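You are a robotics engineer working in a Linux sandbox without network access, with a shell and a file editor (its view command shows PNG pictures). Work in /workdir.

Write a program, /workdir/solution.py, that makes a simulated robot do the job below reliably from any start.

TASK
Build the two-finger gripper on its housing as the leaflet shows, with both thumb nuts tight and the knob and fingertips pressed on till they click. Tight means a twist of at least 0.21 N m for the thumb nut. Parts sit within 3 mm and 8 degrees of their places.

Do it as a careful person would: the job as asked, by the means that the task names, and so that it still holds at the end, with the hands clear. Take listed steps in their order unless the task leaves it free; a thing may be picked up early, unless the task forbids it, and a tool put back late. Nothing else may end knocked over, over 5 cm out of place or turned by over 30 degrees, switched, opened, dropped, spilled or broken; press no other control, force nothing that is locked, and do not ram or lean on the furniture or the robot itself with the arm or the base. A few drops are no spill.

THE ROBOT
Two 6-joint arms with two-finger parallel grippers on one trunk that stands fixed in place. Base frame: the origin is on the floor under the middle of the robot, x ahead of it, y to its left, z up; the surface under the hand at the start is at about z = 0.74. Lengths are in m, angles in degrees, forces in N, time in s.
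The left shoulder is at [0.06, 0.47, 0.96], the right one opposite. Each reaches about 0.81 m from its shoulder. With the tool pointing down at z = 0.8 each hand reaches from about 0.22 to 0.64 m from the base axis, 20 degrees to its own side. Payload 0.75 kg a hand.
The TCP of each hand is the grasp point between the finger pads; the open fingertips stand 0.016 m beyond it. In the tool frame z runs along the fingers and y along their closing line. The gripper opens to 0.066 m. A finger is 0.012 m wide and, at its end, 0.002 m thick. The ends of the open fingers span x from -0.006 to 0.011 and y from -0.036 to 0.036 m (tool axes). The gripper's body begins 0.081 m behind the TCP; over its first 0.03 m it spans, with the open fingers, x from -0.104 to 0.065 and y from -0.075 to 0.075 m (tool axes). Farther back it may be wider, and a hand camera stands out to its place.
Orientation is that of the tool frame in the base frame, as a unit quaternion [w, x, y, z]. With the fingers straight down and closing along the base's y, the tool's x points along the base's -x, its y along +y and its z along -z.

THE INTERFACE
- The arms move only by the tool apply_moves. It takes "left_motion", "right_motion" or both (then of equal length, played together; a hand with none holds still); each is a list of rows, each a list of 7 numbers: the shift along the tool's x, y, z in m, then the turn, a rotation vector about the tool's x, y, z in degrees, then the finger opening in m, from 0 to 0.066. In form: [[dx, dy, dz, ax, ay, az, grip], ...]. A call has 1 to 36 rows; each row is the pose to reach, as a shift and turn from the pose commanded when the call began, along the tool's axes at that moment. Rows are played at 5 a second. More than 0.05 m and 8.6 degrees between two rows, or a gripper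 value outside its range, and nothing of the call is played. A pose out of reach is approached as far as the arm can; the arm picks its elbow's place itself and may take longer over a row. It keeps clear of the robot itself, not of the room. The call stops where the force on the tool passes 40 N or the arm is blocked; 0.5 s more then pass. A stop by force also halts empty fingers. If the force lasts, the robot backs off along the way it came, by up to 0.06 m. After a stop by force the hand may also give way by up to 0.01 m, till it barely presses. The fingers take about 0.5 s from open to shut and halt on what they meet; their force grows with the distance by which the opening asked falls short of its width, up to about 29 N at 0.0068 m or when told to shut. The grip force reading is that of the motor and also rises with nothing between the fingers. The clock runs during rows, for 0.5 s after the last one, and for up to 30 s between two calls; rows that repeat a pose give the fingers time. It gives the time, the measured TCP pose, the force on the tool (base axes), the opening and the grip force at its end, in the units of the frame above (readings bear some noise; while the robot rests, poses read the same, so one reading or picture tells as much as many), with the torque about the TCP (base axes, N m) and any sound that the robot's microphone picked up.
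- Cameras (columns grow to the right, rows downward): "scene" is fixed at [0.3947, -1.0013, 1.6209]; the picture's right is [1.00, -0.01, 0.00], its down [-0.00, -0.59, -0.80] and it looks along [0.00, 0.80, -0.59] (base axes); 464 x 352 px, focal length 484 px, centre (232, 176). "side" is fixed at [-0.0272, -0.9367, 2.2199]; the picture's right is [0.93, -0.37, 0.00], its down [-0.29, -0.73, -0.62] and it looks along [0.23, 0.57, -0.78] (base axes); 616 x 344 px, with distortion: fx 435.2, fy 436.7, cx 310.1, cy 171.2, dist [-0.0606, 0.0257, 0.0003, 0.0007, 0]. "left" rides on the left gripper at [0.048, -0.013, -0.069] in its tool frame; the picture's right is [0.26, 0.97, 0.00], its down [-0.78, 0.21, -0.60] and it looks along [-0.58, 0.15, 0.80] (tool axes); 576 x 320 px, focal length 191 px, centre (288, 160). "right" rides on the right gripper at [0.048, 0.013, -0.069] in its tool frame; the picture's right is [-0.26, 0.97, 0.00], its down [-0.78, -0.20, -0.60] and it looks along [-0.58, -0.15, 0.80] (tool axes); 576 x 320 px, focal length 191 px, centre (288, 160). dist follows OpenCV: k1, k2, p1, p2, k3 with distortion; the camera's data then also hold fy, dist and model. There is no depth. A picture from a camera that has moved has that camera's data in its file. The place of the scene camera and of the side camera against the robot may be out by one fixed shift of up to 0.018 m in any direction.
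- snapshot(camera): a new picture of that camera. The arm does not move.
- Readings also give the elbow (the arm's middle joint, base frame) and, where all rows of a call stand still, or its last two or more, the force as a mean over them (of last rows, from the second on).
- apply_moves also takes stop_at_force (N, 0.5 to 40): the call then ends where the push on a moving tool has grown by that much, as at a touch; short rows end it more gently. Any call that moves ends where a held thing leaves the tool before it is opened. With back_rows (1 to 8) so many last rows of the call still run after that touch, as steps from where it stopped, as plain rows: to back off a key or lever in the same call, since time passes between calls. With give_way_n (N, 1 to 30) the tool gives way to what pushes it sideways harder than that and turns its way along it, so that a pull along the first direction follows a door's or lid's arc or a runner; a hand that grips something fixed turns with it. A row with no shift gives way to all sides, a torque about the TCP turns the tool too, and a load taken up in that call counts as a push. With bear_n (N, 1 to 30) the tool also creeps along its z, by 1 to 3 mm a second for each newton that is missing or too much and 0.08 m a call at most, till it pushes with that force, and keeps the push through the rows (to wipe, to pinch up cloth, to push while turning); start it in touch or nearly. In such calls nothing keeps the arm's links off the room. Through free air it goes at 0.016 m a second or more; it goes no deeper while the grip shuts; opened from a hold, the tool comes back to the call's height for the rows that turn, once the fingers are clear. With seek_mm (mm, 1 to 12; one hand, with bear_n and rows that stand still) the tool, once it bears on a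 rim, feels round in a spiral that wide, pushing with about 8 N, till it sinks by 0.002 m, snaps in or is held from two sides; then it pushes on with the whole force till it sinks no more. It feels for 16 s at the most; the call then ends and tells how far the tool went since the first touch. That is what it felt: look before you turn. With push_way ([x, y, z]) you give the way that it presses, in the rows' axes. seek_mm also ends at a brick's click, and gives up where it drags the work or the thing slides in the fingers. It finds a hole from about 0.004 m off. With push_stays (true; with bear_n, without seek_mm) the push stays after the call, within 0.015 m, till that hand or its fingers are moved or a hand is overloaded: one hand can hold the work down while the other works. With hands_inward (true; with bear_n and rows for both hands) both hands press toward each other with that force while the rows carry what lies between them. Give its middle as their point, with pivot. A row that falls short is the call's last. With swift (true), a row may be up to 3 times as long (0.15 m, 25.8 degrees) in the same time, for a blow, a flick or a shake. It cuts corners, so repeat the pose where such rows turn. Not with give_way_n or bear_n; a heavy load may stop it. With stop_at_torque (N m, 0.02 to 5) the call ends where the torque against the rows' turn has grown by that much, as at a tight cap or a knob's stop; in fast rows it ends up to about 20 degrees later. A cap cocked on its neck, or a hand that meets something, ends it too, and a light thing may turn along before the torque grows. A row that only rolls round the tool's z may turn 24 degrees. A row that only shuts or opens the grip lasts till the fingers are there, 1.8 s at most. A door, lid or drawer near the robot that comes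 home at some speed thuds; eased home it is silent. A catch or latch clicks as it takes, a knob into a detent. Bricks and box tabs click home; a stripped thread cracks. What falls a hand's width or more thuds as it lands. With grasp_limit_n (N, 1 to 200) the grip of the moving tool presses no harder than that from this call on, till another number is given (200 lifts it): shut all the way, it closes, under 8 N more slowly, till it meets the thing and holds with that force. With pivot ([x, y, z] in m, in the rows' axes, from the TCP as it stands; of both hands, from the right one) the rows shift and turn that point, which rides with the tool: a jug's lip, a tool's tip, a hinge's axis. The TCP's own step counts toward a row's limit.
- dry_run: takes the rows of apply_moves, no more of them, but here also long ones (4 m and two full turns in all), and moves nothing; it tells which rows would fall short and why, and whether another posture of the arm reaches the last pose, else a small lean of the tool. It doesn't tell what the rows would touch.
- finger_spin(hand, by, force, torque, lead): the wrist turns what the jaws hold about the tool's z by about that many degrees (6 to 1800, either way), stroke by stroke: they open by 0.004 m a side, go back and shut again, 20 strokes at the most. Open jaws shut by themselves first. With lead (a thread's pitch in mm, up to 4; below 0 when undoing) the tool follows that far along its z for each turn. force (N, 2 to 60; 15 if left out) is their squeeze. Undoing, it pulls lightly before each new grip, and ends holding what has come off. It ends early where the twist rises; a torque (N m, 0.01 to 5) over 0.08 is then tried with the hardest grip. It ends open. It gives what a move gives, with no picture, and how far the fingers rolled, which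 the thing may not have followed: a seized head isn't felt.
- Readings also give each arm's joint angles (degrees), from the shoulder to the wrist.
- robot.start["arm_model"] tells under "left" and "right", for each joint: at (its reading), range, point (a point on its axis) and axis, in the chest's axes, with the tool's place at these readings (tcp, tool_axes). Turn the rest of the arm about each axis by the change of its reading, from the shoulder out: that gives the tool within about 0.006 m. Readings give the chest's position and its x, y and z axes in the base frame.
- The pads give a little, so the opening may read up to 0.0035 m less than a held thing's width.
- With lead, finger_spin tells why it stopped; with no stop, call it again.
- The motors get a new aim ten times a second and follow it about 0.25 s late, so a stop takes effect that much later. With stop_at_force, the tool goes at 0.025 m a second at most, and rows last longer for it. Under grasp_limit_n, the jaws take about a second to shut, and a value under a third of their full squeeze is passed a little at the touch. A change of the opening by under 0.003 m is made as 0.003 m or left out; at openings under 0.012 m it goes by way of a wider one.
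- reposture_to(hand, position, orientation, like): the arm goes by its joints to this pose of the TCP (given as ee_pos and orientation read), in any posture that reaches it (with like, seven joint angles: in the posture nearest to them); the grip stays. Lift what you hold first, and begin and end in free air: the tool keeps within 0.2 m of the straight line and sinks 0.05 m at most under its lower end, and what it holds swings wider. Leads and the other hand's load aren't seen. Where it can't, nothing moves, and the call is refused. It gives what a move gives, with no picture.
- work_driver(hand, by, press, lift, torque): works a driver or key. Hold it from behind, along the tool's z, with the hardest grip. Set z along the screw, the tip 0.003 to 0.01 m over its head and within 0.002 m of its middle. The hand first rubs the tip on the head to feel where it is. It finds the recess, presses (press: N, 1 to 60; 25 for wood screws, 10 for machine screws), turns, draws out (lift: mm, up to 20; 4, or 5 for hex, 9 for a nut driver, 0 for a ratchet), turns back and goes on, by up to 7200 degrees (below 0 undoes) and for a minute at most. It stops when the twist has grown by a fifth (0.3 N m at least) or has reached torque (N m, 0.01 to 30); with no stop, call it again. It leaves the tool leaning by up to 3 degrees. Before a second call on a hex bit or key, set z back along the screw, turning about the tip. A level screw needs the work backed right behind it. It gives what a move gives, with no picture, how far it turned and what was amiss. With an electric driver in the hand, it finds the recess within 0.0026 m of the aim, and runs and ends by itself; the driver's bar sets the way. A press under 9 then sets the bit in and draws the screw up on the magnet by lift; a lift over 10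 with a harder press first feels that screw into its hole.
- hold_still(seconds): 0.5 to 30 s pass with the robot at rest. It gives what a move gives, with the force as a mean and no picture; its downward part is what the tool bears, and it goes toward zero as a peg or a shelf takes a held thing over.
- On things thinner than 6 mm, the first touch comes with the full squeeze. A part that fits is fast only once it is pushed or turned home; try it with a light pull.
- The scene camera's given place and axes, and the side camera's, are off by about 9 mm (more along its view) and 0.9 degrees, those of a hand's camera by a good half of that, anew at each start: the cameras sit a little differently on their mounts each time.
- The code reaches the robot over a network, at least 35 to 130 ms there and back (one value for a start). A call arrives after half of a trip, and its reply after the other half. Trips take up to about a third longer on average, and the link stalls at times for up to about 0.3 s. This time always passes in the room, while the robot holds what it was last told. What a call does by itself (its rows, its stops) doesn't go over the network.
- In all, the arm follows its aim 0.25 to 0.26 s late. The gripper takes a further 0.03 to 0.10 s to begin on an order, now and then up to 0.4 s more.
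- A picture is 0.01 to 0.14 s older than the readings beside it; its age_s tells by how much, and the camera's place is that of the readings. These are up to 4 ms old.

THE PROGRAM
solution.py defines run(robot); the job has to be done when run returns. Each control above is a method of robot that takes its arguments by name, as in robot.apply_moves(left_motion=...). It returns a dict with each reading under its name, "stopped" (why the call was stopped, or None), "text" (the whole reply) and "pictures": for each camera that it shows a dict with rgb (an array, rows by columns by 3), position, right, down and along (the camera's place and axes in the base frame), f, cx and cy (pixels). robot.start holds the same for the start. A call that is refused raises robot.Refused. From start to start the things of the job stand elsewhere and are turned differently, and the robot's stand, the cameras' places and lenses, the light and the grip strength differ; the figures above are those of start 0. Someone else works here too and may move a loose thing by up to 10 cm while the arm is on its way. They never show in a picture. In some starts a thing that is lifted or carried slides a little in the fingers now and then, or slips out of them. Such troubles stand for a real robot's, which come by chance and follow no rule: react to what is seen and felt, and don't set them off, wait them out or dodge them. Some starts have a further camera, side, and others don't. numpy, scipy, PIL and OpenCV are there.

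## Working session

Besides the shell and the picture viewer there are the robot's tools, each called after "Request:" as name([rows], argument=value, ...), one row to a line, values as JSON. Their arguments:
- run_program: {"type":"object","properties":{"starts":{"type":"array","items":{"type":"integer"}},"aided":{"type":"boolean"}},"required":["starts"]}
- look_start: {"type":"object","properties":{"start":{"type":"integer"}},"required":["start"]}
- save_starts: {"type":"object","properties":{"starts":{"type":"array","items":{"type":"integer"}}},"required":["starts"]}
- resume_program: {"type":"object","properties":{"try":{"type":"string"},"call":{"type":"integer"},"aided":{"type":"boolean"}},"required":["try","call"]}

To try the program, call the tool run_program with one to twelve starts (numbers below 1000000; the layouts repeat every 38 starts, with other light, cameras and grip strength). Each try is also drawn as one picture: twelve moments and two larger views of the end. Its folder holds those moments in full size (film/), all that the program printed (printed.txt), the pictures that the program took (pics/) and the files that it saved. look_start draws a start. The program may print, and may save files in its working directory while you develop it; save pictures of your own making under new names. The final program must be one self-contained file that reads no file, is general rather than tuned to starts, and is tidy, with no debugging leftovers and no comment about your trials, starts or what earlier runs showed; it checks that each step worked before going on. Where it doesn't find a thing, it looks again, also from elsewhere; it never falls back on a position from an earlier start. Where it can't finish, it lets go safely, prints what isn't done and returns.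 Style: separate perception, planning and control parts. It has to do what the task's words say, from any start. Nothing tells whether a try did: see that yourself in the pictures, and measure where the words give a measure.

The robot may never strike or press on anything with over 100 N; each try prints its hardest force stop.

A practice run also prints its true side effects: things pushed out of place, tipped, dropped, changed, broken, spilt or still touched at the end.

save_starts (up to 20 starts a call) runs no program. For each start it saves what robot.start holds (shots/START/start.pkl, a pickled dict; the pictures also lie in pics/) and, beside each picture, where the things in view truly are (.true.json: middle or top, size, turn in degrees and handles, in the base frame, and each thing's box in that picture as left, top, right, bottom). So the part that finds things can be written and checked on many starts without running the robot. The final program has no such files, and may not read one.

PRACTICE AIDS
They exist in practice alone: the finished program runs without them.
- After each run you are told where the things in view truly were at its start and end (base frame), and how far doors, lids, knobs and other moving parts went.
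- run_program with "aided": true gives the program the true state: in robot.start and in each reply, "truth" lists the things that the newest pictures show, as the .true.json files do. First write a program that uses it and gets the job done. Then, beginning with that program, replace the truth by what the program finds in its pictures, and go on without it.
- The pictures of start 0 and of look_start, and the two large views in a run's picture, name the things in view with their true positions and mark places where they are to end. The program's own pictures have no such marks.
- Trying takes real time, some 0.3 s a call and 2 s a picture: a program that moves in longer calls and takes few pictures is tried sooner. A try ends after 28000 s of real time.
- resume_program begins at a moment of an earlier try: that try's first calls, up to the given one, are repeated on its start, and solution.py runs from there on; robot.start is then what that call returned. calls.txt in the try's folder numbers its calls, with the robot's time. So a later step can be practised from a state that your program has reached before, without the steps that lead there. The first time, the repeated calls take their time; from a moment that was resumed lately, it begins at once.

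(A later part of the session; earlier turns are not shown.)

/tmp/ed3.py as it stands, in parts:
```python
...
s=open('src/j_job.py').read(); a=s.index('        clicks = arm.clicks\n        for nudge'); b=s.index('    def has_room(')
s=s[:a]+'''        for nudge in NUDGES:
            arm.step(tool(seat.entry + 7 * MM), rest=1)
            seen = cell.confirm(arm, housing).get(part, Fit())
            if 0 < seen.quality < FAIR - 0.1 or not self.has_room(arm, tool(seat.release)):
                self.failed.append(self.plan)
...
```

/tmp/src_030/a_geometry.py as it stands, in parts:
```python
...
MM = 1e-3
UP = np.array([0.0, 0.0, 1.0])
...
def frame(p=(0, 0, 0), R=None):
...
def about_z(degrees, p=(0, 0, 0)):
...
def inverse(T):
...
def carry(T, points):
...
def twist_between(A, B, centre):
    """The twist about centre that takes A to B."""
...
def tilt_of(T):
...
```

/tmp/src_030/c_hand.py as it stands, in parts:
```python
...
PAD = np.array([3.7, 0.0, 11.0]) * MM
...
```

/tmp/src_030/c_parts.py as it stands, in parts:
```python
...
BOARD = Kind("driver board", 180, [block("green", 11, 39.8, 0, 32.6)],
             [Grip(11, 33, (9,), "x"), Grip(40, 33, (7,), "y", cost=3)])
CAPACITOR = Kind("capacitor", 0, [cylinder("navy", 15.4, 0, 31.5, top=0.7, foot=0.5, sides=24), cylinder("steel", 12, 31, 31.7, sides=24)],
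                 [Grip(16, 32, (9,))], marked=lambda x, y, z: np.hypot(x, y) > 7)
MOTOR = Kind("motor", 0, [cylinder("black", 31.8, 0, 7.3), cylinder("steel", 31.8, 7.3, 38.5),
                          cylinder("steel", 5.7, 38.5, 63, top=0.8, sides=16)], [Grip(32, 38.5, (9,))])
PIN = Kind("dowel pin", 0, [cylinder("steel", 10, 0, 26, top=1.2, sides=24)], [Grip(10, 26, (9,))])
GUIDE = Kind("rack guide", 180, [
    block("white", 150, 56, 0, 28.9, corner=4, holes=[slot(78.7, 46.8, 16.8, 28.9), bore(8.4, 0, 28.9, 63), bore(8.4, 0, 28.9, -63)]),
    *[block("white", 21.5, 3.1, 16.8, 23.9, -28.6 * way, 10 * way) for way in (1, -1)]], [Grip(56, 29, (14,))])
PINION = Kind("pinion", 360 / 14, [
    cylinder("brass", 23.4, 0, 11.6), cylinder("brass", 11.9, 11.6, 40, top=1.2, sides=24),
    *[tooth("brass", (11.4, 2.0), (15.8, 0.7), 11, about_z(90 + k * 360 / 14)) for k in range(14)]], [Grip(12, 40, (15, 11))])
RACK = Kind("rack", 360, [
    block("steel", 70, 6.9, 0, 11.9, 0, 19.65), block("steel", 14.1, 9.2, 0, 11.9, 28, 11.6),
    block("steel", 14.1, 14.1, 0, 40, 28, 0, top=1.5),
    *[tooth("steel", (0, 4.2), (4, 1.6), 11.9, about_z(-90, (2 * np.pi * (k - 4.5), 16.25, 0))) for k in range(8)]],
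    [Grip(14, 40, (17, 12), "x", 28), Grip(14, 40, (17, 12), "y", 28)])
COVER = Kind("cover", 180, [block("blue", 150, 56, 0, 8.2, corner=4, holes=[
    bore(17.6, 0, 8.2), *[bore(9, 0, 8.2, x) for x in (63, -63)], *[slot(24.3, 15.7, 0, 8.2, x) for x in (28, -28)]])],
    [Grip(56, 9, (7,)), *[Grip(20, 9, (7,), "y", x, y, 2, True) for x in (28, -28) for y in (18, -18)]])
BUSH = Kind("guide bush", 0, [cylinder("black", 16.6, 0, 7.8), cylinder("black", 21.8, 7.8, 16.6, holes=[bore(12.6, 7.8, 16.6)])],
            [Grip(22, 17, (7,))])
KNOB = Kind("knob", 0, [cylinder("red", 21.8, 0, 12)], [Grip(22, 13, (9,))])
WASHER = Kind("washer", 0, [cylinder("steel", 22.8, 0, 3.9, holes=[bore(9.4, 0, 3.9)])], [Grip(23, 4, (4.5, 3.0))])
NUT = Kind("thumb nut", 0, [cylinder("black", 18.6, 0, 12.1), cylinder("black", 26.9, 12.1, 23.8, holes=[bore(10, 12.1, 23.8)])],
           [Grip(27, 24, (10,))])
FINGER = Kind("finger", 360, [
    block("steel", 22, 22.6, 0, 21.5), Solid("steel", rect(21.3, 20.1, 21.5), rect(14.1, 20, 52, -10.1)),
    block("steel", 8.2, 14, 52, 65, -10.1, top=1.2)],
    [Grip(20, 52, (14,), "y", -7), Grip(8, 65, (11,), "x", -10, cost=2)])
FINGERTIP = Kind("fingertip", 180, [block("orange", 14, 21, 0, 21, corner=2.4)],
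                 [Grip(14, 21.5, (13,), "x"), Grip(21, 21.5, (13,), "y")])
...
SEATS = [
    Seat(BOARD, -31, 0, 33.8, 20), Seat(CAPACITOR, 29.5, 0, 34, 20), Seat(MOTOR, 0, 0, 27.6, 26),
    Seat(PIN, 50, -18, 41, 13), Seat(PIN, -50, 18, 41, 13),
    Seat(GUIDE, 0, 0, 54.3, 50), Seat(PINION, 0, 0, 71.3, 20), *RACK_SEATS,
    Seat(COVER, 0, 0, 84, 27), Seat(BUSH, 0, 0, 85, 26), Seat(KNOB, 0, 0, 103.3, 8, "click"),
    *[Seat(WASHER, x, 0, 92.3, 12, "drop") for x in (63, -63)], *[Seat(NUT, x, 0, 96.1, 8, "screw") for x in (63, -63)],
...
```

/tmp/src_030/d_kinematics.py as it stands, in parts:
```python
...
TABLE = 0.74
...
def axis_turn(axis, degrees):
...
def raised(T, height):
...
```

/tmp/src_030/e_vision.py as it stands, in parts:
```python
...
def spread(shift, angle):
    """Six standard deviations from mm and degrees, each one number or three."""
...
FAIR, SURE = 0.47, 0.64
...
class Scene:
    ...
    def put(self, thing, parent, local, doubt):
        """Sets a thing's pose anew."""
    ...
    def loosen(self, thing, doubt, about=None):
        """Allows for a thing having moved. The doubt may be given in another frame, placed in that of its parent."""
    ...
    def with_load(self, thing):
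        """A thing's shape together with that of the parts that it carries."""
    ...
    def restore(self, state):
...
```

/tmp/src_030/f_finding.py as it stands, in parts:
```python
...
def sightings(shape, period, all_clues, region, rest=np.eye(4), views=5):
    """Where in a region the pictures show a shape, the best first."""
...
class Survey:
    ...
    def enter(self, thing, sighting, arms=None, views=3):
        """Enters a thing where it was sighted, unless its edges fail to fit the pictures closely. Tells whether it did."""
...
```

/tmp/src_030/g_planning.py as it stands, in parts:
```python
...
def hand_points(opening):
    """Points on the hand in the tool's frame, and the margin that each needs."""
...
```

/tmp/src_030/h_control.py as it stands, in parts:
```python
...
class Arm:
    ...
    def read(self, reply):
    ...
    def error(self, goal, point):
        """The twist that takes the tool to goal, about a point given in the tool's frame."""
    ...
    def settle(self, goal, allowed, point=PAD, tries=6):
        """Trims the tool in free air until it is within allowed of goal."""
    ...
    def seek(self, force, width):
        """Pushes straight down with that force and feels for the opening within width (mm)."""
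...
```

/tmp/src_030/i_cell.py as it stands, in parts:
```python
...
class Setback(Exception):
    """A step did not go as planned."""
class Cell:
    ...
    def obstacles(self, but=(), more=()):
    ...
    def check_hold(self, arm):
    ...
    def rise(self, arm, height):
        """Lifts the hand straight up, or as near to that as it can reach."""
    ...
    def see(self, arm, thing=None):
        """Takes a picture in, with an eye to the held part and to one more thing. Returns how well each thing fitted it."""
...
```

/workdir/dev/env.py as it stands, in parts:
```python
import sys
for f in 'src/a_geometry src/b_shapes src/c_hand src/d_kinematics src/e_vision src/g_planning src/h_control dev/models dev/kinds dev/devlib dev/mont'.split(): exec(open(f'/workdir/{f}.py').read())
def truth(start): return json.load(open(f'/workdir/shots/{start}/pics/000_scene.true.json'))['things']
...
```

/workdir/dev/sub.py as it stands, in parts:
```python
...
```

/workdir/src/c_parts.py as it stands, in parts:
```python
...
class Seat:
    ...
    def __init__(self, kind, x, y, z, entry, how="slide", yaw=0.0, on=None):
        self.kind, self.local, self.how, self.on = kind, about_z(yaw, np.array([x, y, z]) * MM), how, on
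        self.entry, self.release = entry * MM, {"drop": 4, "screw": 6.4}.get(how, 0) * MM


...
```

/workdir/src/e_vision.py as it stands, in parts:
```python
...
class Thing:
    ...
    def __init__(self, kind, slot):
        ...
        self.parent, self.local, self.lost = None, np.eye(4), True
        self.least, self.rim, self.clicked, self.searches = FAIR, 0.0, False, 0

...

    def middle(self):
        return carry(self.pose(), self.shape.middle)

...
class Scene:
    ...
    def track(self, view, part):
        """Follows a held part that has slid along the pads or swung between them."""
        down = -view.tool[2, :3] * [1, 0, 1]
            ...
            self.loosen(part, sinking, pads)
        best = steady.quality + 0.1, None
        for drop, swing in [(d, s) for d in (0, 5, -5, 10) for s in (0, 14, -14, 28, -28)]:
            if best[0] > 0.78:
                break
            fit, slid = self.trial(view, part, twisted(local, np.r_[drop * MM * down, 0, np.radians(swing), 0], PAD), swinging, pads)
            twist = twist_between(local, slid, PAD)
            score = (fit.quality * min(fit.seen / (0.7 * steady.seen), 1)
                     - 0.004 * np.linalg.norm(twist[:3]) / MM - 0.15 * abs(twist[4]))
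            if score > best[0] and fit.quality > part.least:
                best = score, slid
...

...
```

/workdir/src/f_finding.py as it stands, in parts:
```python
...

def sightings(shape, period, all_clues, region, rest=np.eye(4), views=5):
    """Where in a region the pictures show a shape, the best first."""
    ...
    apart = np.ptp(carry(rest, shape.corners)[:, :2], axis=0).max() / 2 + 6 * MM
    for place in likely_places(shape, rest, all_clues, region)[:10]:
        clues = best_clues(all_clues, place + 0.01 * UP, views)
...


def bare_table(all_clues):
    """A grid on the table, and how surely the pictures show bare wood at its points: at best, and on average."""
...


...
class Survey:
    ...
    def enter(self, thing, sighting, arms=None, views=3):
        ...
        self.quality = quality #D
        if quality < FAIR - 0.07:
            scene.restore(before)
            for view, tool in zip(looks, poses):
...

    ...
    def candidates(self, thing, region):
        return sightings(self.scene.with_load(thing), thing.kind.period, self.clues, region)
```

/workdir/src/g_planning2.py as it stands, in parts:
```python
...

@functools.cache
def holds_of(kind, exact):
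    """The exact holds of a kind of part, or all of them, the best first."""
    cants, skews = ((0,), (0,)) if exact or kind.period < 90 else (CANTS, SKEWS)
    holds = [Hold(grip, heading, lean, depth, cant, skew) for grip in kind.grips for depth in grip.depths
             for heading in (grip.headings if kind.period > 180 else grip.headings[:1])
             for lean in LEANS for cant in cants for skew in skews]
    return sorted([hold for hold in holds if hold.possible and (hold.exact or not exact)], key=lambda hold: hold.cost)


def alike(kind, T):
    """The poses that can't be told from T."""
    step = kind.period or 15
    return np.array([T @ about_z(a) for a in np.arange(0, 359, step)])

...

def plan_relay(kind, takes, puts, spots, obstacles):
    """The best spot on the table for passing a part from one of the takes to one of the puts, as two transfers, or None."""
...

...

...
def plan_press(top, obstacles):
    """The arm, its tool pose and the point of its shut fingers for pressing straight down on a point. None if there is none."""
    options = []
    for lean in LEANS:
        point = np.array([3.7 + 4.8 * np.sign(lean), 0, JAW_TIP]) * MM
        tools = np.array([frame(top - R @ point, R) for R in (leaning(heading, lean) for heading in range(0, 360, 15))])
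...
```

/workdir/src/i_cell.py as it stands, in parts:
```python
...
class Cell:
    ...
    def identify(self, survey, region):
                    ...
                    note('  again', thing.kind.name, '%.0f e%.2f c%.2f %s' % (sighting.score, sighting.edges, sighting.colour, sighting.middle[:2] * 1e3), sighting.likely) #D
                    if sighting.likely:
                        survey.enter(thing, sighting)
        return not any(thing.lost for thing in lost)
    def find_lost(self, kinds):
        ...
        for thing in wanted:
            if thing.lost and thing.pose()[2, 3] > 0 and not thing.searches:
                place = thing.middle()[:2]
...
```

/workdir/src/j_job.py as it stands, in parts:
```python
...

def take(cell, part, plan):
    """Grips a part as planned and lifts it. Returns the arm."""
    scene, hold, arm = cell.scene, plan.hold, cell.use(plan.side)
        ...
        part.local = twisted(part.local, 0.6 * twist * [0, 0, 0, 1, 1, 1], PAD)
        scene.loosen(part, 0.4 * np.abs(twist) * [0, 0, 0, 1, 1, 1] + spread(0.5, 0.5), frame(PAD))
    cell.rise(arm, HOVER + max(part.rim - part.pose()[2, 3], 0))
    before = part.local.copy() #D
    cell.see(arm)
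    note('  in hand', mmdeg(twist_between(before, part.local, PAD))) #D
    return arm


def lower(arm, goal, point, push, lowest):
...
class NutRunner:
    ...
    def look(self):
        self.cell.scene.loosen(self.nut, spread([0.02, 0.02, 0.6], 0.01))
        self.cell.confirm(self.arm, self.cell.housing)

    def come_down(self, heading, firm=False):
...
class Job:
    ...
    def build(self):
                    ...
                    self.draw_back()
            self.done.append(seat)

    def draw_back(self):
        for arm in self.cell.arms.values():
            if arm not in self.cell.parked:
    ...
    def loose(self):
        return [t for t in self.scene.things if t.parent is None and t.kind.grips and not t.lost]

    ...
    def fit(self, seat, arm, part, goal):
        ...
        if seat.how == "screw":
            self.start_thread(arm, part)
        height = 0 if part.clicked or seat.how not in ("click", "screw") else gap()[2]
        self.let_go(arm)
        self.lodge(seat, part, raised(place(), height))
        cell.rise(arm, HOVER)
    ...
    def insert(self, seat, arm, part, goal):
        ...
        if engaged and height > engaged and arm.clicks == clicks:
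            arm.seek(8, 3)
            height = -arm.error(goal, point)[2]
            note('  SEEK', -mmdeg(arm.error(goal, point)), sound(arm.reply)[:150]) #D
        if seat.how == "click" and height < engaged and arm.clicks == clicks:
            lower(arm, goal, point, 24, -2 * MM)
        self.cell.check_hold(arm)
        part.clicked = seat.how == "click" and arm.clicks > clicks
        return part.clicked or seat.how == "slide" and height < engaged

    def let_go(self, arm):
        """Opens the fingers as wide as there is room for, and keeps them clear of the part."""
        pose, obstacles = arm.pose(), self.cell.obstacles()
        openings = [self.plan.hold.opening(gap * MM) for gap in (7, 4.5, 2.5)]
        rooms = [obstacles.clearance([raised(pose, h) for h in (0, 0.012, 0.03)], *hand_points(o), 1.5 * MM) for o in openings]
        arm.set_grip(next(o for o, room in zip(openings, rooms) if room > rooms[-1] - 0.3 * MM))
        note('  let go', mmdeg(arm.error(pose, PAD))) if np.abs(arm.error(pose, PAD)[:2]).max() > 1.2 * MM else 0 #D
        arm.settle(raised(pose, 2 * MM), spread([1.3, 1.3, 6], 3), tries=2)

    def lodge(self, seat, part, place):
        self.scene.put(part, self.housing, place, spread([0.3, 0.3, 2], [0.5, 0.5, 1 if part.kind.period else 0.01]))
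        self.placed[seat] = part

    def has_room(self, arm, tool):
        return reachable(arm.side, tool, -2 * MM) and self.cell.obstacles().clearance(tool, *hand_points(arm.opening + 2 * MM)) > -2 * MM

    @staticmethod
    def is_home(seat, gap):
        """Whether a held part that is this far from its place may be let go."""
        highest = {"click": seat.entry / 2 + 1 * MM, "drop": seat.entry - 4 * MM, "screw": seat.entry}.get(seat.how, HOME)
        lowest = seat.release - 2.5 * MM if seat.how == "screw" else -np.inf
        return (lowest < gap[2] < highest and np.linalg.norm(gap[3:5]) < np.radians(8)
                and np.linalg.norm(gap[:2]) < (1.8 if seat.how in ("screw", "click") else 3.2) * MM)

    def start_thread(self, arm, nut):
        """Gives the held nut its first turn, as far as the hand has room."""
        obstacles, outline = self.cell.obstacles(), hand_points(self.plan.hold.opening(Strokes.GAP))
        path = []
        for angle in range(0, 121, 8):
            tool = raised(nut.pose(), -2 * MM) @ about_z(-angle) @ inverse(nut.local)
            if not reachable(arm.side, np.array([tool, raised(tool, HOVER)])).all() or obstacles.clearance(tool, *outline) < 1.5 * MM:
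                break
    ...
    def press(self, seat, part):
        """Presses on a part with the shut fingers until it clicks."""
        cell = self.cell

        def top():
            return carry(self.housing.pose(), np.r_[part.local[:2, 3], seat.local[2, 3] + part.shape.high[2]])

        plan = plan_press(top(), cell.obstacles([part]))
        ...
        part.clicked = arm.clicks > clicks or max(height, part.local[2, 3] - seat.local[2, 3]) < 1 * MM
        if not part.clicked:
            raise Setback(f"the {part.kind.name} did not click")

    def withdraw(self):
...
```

```bash
cd /workdir; cat > /tmp/ed.py <<'E'
exec(open('dev/sub.py').read())
# --- tracker
sub('e_vision','''self.least, self.rim, self.clicked, self.searches = FAIR, 0.0, False, 0''','''self.least, self.rim, self.clicked, self.shaken, self.searches = FAIR, 0.0, False, False, 0''')
sub('e_vision','''        """Follows a held part that has slid along the pads or swung between them."""''','''        """Follows a held part that has slid along the pads or swung between them, the more readily if it was shaken."""''')
sub('e_vision','''        best = steady.quality + 0.1, None
        for drop, swing in [(d, s) for d in (0, 5, -5, 10) for s in (0, 14, -14, 28, -28)]:
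''','''        margin, caution, greed = (0.07, 0.35, 0.08) if part.shaken else (0.1, 1, 0)
        best, part.shaken = (steady.quality + margin, None), False
        for drop, swing in [(d, s) for d in (0, 5, -5, 10, -10) for s in (0, 14, -14, 28, -28)]:
''')
sub('e_vision','''            twist = twist_between(local, slid, PAD)
            score = (fit.quality * min(fit.seen / (0.7 * steady.seen), 1)
                     - 0.004 * np.linalg.norm(twist[:3]) / MM - 0.15 * abs(twist[4]))
''','''            twist, shown = twist_between(local, slid, PAD), fit.seen / steady.seen
            score = (fit.quality * min(shown / 0.7, 1) + greed * np.log(np.clip(shown, 0.5, 2))
                     - caution * (0.004 * np.linalg.norm(twist[:3]) / MM + 0.15 * abs(twist[4])))
''')
# --- finding
sub('f_finding','''        if quality < FAIR - 0.07:
            scene.restore(before)''','''        if quality < (FAIR - 0.04 if sighting.likely else FAIR + 0.07):
            scene.restore(before)''')
sub('i_cell','''                    if sighting.likely:
                        survey.enter(thing, sighting)''','''                    if sighting.score > 6:
                        survey.enter(thing, sighting)''')
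sub('f_finding','''def bare_table(all_clues):''','''@functools.cache
def toppled(kind):
    """The poses in which a part may rest on the table once it has fallen over."""
    solids, corners, poses = kind.shape.solids, kind.shape.corners, []
    centre = np.average([s.middle for s in solids], 0, [np.ptp(s.corners, axis=0).prod() for s in solids])
    for yaw in np.arange(0, max(kind.period, 1), 90):
        R = axis_turn(1, np.arange(60, 121)) @ axis_turn(2, yaw)
        height = ((centre - corners) @ R[:, 2].T).max(0)
        for k in 1 + np.flatnonzero((height[1:-1] < height[:-2]) & (height[1:-1] < height[2:])):
            poses.append(frame(-(corners @ R[k, 2]).min() * UP, R[k]))
    return poses


def bare_table(all_clues):''')
sub('f_finding','''        return sightings(self.scene.with_load(thing), thing.kind.period, self.clues, region)''','''        """Sightings of a thing, the best first. A part that was seen before may have toppled since."""
        found = sightings(self.scene.with_load(thing), thing.kind.period, self.clues, region)
        for rest in toppled(thing.kind) if thing.kind.grips and thing.was_seen() else ():
            found += sightings(thing.shape, 360, self.clues, region, rest, places=4)
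        return sorted(found, key=lambda s: -s.score)''')
sub('f_finding','''rest=np.eye(4), views=5):''','''rest=np.eye(4), views=5, places=10):''')
sub('f_finding','''all_clues, region)[:10]:''','''all_clues, region)[:places]:''')
sub('e_vision','''    def middle(self):
        return carry(self.pose(), self.shape.middle)''','''    def was_seen(self):
        return self.pose()[2, 3] > TABLE / 2

    def middle(self):
        return carry(self.pose(), self.shape.middle)''')
sub('i_cell','''thing.lost and thing.pose()[2, 3] > 0 and not''','''thing.lost and thing.was_seen() and not''')
# --- righting
sub('g_planning2','''def plan_relay(''','''def plan_righting(kind, pose, spots, obstacles):
    """A transfer that stands a toppled part up, or so nearly that it settles upright when let go. None if there is none."""
    holds = []
    for grip in kind.grips:
        for heading, lean in [(h, a) for h in grip.headings for a in (-29, -36, -43, -50, -57, -64, 43, 50, 57)]:
            hold = Hold(grip, heading, lean, grip.depths[0])
            tool = pose @ hold.local
            lift = max(TABLE + 1.5 * MM - carry(tool, hand_points(hold.opening(6 * MM))[0])[:, 2].min(), 0)
            if lift < 4.5 * MM and abs(tool[2, 1]) < 0.15 and not grip.in_hole:
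                hold.local, hold.cost = inverse(pose) @ raised(tool, lift), grip.cost + lift / MM + (lean / 25) ** 2
                holds.append(hold)
    takes = [take for hold in holds for take in best_holds([hold], pose[None], obstacles, 6 * MM, HOVER)]
    for tilt in (0, 7, 14):
        for take in sorted(takes, key=lambda t: t.cost):
            eased = copy.copy(take.hold)
            eased.local = eased.local @ frame(PAD, axis_turn(1, np.sign(eased.lean) * tilt)) @ frame(-PAD)
            spot = plan_set_down(take.side, eased, spots, obstacles)
            if spot is not None:
                take.goal = spot @ eased.local @ inverse(take.hold.local)
                return take
    return None


def plan_relay(''')
sub('j_job','''        options = []
        for part in parts:
            plan = plan_transfer(''','''        options, fallen = [], [part for part in parts if tilt_of(part.pose()) > 30]
        for part in fallen:
            plan = plan_righting(kind, part.pose(), self.spots(part), cell.obstacles([part]))
            if plan:
                return part, plan, False
        parts = [part for part in parts if part not in fallen]
        for part in parts:
            plan = plan_transfer(''')
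sub('j_job','''        return [t for t in self.scene.things if t.parent is None and t.kind.grips and not t.lost]''','''        return [t for t in self.scene.things if t.parent is None and t.kind.grips and not t.lost and tilt_of(t.pose()) < 30]''')
# --- nut strokes
sub('j_job','''        self.cell.scene.loosen(self.nut, spread([0.02, 0.02, 0.6], 0.01))
''','''        self.cell.scene.loosen(self.nut, spread([0.02, 0.02, 0.6], 0.01))
        self.cell.scene.loosen(self.cell.housing, spread([0.7, 0.7, 0], [0, 0, 0.5]))
''')
# --- take / grasp
sub('j_job','''def take(cell, part, plan):
    """Grips a part as planned and lifts it. Returns the arm."""''','''def grasp(cell, part, plan):
    """Grips a part as planned. Returns the arm."""''')
sub('j_job','''spread(0.5, 0.5), frame(PAD))
    cell.rise(arm, HOVER +''','''spread(0.5, 0.5), frame(PAD))
    return arm


def take(cell, part, plan):
    """Grips a part and lifts it. Returns the arm."""
    arm = grasp(cell, part, plan)
    cell.rise(arm, HOVER +''')
# --- insert
sub('j_job','''            arm.seek(8, 3)
            height = -arm.error(goal, point)[2]
            note('  SEEK', -mmdeg(arm.error(goal, point)), sound(arm.reply)[:150]) #D
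        if seat.how == "click" and height < engaged and arm.clicks == clicks:
            lower(arm, goal, point, 24, -2 * MM)
        self.cell.check_hold(arm)
        part.clicked = seat.how == "click" and arm.clicks > clicks
        return part.clicked or seat.how == "slide" and height < engaged
''','''            arm.seek(8, 3)
            height, part.shaken = -arm.error(goal, point)[2], True
            note('  SEEK', -mmdeg(arm.error(goal, point)), sound(arm.reply)[:150]) #D
            if seat.how == "slide" and engaged < height < seat.entry - 5 * MM:
                height = lower(arm, goal, point, 5, -6 * MM)
            elif seat.how == "click" and arm.clicks == clicks:
                self.cell.see(arm)
        if seat.how == "click" and height < engaged and arm.clicks == clicks and tilt_of(part.pose()) < 10:
            lower(arm, goal, point, 24, -2 * MM)
            part.shaken = True
        self.cell.check_hold(arm)
        part.clicked = seat.how == "click" and arm.clicks > clicks
        home = part.clicked or seat.how == "slide" and height < engaged
        part.shaken = part.shaken and not home
        return home

    def overhang(self, seat, part):
        """How far a part lies from its place along the racks."""
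        return (inverse(self.housing.pose()) @ part.pose() - seat.local)[0, 3]

    def centre(self, seat, arm, part):
        """Slides a held part that is a rack, or rides on one, to its place."""
        self.cell.see(arm)
        goal = frame(-self.overhang(seat, part) * self.housing.pose()[:3, 0]) @ arm.pose()
        before = self.overhang(seat, part) #D
        arm.settle(goal, spread([0.6, 0.6, 1.5], 1.5), part.local[:3, 3], 3)
        note('  centre %.1f -> %.1f' % (before * 1e3, self.overhang(seat, part) * 1e3)) #D
        while seat.on:
            seat, carrier = seat.on, self.placed[seat.on]
            carrier.local = frame([-self.overhang(seat, carrier), 0, 0]) @ carrier.local

    def true_up(self, seat):
        """Measures where a fingertip has come to stand, and slides its rack back if that is off its place."""
        cell, part = self.cell, self.placed[seat]
        for _ in range(3):
            self.inspect(seat, part)
            note('  OVERHANG %.1f' % (self.overhang(seat, part) * 1e3)) #D
            plans = abs(self.overhang(seat, part)) > 1.6 * MM and best_holds(
                holds_of(part.kind, True), alike(part.kind, part.pose()), cell.obstacles([part]), 6 * MM, HOVER)
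            if not plans:
                return
            self.plan = plans[0]
            arm = grasp(cell, part, self.plan)
            self.centre(seat, arm, part)
            self.let_go(arm)
            self.lodge(seat, part, seat.local)
            cell.rise(arm, HOVER)
''')
sub('j_job','''            self.start_thread(arm, part)
        height =''','''            self.start_thread(arm, part)
        if seat.slides and (part.clicked or seat.how != "click"):
            self.centre(seat, arm, part)
        height =''')
sub('j_job','''        self.scene.put(part, self.housing, place, spread([0.3, 0.3, 2], [0.5, 0.5, 1 if part.kind.period else 0.01]))
''','''        doubt = spread([1.2 if seat.slides else 0.3, 0.6 if seat.on else 0.3, 2], [0.5, 0.5, 1 if part.kind.period else 0.01])
        self.scene.put(part, self.housing, place, doubt)
''')
sub('c_parts','''        self.entry, self.release =''','''        self.slides = kind is RACK or on is not None
        self.entry, self.release =''')
sub('j_job','''            self.done.append(seat)
''','''            self.done.append(seat)
        for seat in SEATS[-2:]:
            self.true_up(seat) if seat.slides else 0
''')
# --- press
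sub('j_job','''        def top():
            return carry(self.housing.pose(), np.r_[part.local[:2, 3], seat.local[2, 3] + part.shape.high[2]])
''','''        def top():
            return carry(self.housing.pose(), np.r_[part.local[:2, 3], seat.local[2, 3] + part.shape.high[2]] + aside)
''')
sub('j_job','''        """Presses on a part with the shut fingers until it clicks."""
        cell = self.cell
''','''        """Presses on a part with the shut fingers until it clicks; after failures off its middle, as it may be cocked."""
        cell, aside = self.cell, 4 * NUDGES[len(self.failed) % len(NUDGES)]
''')
sub('j_job','''        if not part.clicked:
            raise Setback(f"the {part.kind.name} did not click")''','''        if not part.clicked:
            self.failed.append(self.plan)
            raise Setback(f"the {part.kind.name} did not click")''')
E
python3 /tmp/ed.py; grep -n "def tilt_of" -A3 src/a_geometry.py; cat > /tmp/q.py <<'E'
exec(open('/workdir/dev/rp.py').read())
for k in (BOARD,CAPACITOR,MOTOR,PIN,GUIDE,PINION,RACK,COVER,BUSH,KNOB,WASHER,NUT,FINGER,FINGERTIP):
    job=job_at('030_start20',0); sc=job.scene; t=[t for t in sc.things if t.kind is k][0]; out=[]
    for o in sc.things:
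        if o.kind is GUIDE or o.kind is COVER: o.lost=True
    for rest in toppled(k):
        r=[]
        for yaw in (0,90,180,270):
            pose=about_z(yaw,[0.42,0.33,TABLE])@rest; t0=time.time()
            p=plan_righting(k,pose,job.spots(t),job.cell.obstacles([t]))
            r.append('%d/%.0f/%.0f'%(p.hold.lean,tilt_of(p.goal),p.cost) if p else '-')
        out.append('%.0f: '%tilt_of(rest)+' '.join(r))
    print(k.name,' | '.join(out))
E
python3 /tmp/q.py
```

```text
66:def tilt_of(T):
67-    return np.degrees(np.arccos(np.clip(T[2, 2], -1, 1)))
68-
69-
driver board 90: 57/0/14 -43/0/14 57/0/20 -43/0/13 | 90: 50/0/5 -36/0/4 50/0/9 -43/0/4
capacitor 90: 57/0/9 -43/0/9 57/0/15 -43/0/8
motor 90: 50/0/5 -43/0/5 50/0/9 -43/0/4
dowel pin 90: 57/0/12 -43/0/12 57/0/19 -43/0/11
rack guide 90: 50/0/4 -29/0/4 43/0/7 -29/0/3 | 90: - - - -
pinion 109: -64/14/15 -64/14/12 - -64/14/11
rack 90: 57/0/10 -43/0/10 57/0/15 -43/0/9 | 90: 57/0/10 -43/0/10 57/0/14 -43/0/9
cover 90: 43/0/4 -29/0/4 43/0/7 -29/0/3 | 90: - - - -
guide bush 72: 43/0/3 -29/0/3 -36/0/9 -29/0/3 | 90: 57/0/6 -43/0/5 50/0/10 -43/0/5
knob 90: 50/0/6 50/0/6 50/0/10 50/0/5
washer 90: 50/0/5 50/0/6 50/0/10 50/0/5
thumb nut 71: 43/0/3 -29/0/3 57/0/8 -29/0/3 | 90: 50/0/5 50/0/5 50/0/9 -43/0/4
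finger 112: - -64/14/12 - -64/14/11 | 92: 57/0/10 -43/0/8 57/0/13 -50/0/8 | 83: 50/0/6 -36/0/6 50/0/11 -36/0/5 | 92: 57/0/10 -43/0/8 57/0/13 -50/0/8
fingertip 90: -43/0/13 -43/0/10 -50/7/16 -43/0/9 | 90: 50/0/6 -43/0/6 50/0/11 -43/0/5
```

```bash
cd /workdir; ls; wc -l src/*; cat dev/mk.sh; cat dev/hooks.py | head -120
```

```text
dev
pics
runs
shots
solution.py
src
start0
v
    78 src/a_geometry.py
   154 src/b_shapes.py
    47 src/c_hand.py
   108 src/c_parts.py
    77 src/d_kinematics.py
   429 src/e_vision.py
   313 src/f_finding.py
    94 src/g_planning.py
   248 src/g_planning2.py
    78 src/g_planning3.py
   217 src/h_control.py
   200 src/i_cell.py
   610 src/j_job.py
  2653 total
#!/bin/bash
# usage: mk.sh ["extra python"] -> solution.py (dev build);  mk.sh final -> clean build
cd /workdir
if [ "$1" = final ]; then cat src/[a-z]*.py | grep -v '#D$' > solution.py
else (cat src/[a-z]*.py; grep -v -E '^(_f=None|def print|    global _f|    if _f is None|    builtins.print)' dev/devlib.py; cat dev/hooks.py; echo "$1") > solution.py; fi
python3 -c "compile(open('solution.py').read(),'s','exec')"
LOG=[]; CALLS=[0]; CHECK=[]; _nf=None
def note(*a):
    global _nf
    if _nf is None: _nf=open('log.txt','w') if os.path.exists('.link') else sys.stdout
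    builtins.print(*a,file=_nf,flush=True)
def sound(r): return ' '.join(l for l in r['text'].split('\n') if not l.startswith(('time','left_','right_','chest','left joints','right joints','stops so far'))).replace('; the commanded pose is now the measured one','')
def record(cell,v,fits=None,T0=None):
    LOG.append(dict(tag=sys._getframe(2).f_code.co_name+'/'+sys._getframe(3).f_code.co_name,side=v.arm.side,call=CALLS[0],f=v.focal,T=v.T.copy(),tool=v.tool.copy(),q=v.q,g=v.opening,read=v.read_pose,reply={k:x for k,x in v.arm.reply.items() if k!='pictures'},pic={k:x for k,x in LASTPIC[0].items() if k!='rgb'},
        jpg=cv2.imencode('.webp',v.rgb,[cv2.IMWRITE_WEBP_QUALITY,101])[1],things=[(t.kind.name,t.pose(v),isinstance(t.parent,Arm)) for t in cell.scene.things if not t.gone()]))
    with open('log.pks','ab') as f: pickle.dump(LOG[-1],f)
    LOG[-1]=None
    if fits: note('  see #%d'%(len(LOG)-1),mmdeg(twist_between(T0,v.T,T0[:3,3]))[:3] if T0 is not None else '',' '.join('%s %.2f'%(t.kind.name[:8],f.quality) for t,f in fits.items() if f.seen>5 and isinstance(t,Thing) and (f.quality<.45 and (t.parent is None or t.kind is RACK) or isinstance(t.parent,Arm) or t.kind is HOUSING)))
LASTPIC=[None]; BEGAN=time.time(); LIMIT=4300
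class Counting:
    def __init__(s,r): s._r=r; s.start=r.start; s.Refused=r.Refused
    def __getattr__(s,n):
        f=getattr(s._r,n)
        def g(**k):
            if time.time()-BEGAN>LIMIT: raise TimeoutError('watchdog')
            CALLS[0]+=1; r=f(**k)
            if n=='snapshot': LASTPIC[0]=dict(r['pictures'][k['camera']],truth=r.get('truth'))
            elif 'heard' in r['text'] or r['stopped']: note('    [call %d] %s'%(CALLS[0],sound(r)[:160]))
            return r
        return g
def checkpoint(job):
    c=job.cell; sc=c.scene; ix=lambda p:None if p is None else p.side if isinstance(p,Arm) else sc.things.index(p)
    CHECK.append(dict(call=CALLS[0],done=len(job.done),placed={SEATS.index(s):ix(t) for s,t in job.placed.items()},parked=[a.side for a in c.parked],doubted=[ix(t) for t in c.doubted],P=sc.P.copy(),table=sc.table,leaf=sc.fixtures[1][1],
        things=[(ix(t.parent),{k:v for k,v in vars(t).items() if k not in('kind','shape','parent')}) for t in sc.things],
        arms={s:({k:v for k,v in vars(a).items() if k not in('robot','slack','reply')},a.slack.x.copy(),a.slack.P.copy(),sc.last_posture[a],{k:v for k,v in a.reply.items() if k!='pictures'}) for s,a in c.arms.items()},start=START[0]))
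    pickle.dump(CHECK,open('check.pkl','wb')); note('CHECKPOINT',len(job.done),'call',CALLS[0])
START=[None]
def revive(robot,ck):
    robot.start=ck['start']; job=Job(Cell(robot)); c=job.cell; sc=c.scene; CALLS[0]=ck['call']
    ob=lambda i:None if i is None else c.arms[i] if isinstance(i,str) else sc.things[i]
    for t,(p,d) in zip(sc.things,ck['things']): t.parent=ob(p); vars(t).update(d)
    for s,(d,x,P,lp,rep) in ck['arms'].items(): a=c.arms[s]; vars(a).update(d); a.slack.x,a.slack.P,sc.last_posture[a],a.reply=x,P,lp,rep
    sc.P,sc.table=ck['P'],ck['table']; sc.fixtures[1:]=[(LEAFLET,ck['leaf'])]; c.surveyed=True; c.parked={ob(s) for s in ck['parked']}; c.doubted={ob(i) for i in ck['doubted']}
    job.done=SEATS[:ck['done']]; job.placed={SEATS[k]:ob(i) for k,i in ck['placed'].items()}
    return job
RESUME=None; STOP=None
def run(robot):
    robot=Counting(robot); t0=time.time()
    if RESUME: job=revive(robot,[c for c in pickle.load(open('/workdir/runs/%s/check.pkl'%RESUME[0],'rb')) if c['done']==RESUME[1]][0])
    else: job=Job(Cell(robot))
    START[0]=dict(robot.start,pictures={s:dict(p,rgb=None) for s,p in robot.start['pictures'].items()}); pickle.dump(START[0],open('start.pkl','wb'))
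    if STOP: del SEATS[STOP:]
    try: job.build()
    except Exception as e:
        import traceback; note(traceback.format_exc()); builtins.print('FAILED at',len(job.done),repr(e))
    try: job.withdraw()
    except Exception: import traceback; note(traceback.format_exc())
    note('END',len(job.done),'real %.0f s, cpu %.0f s'%(time.time()-t0,time.process_time()))
```

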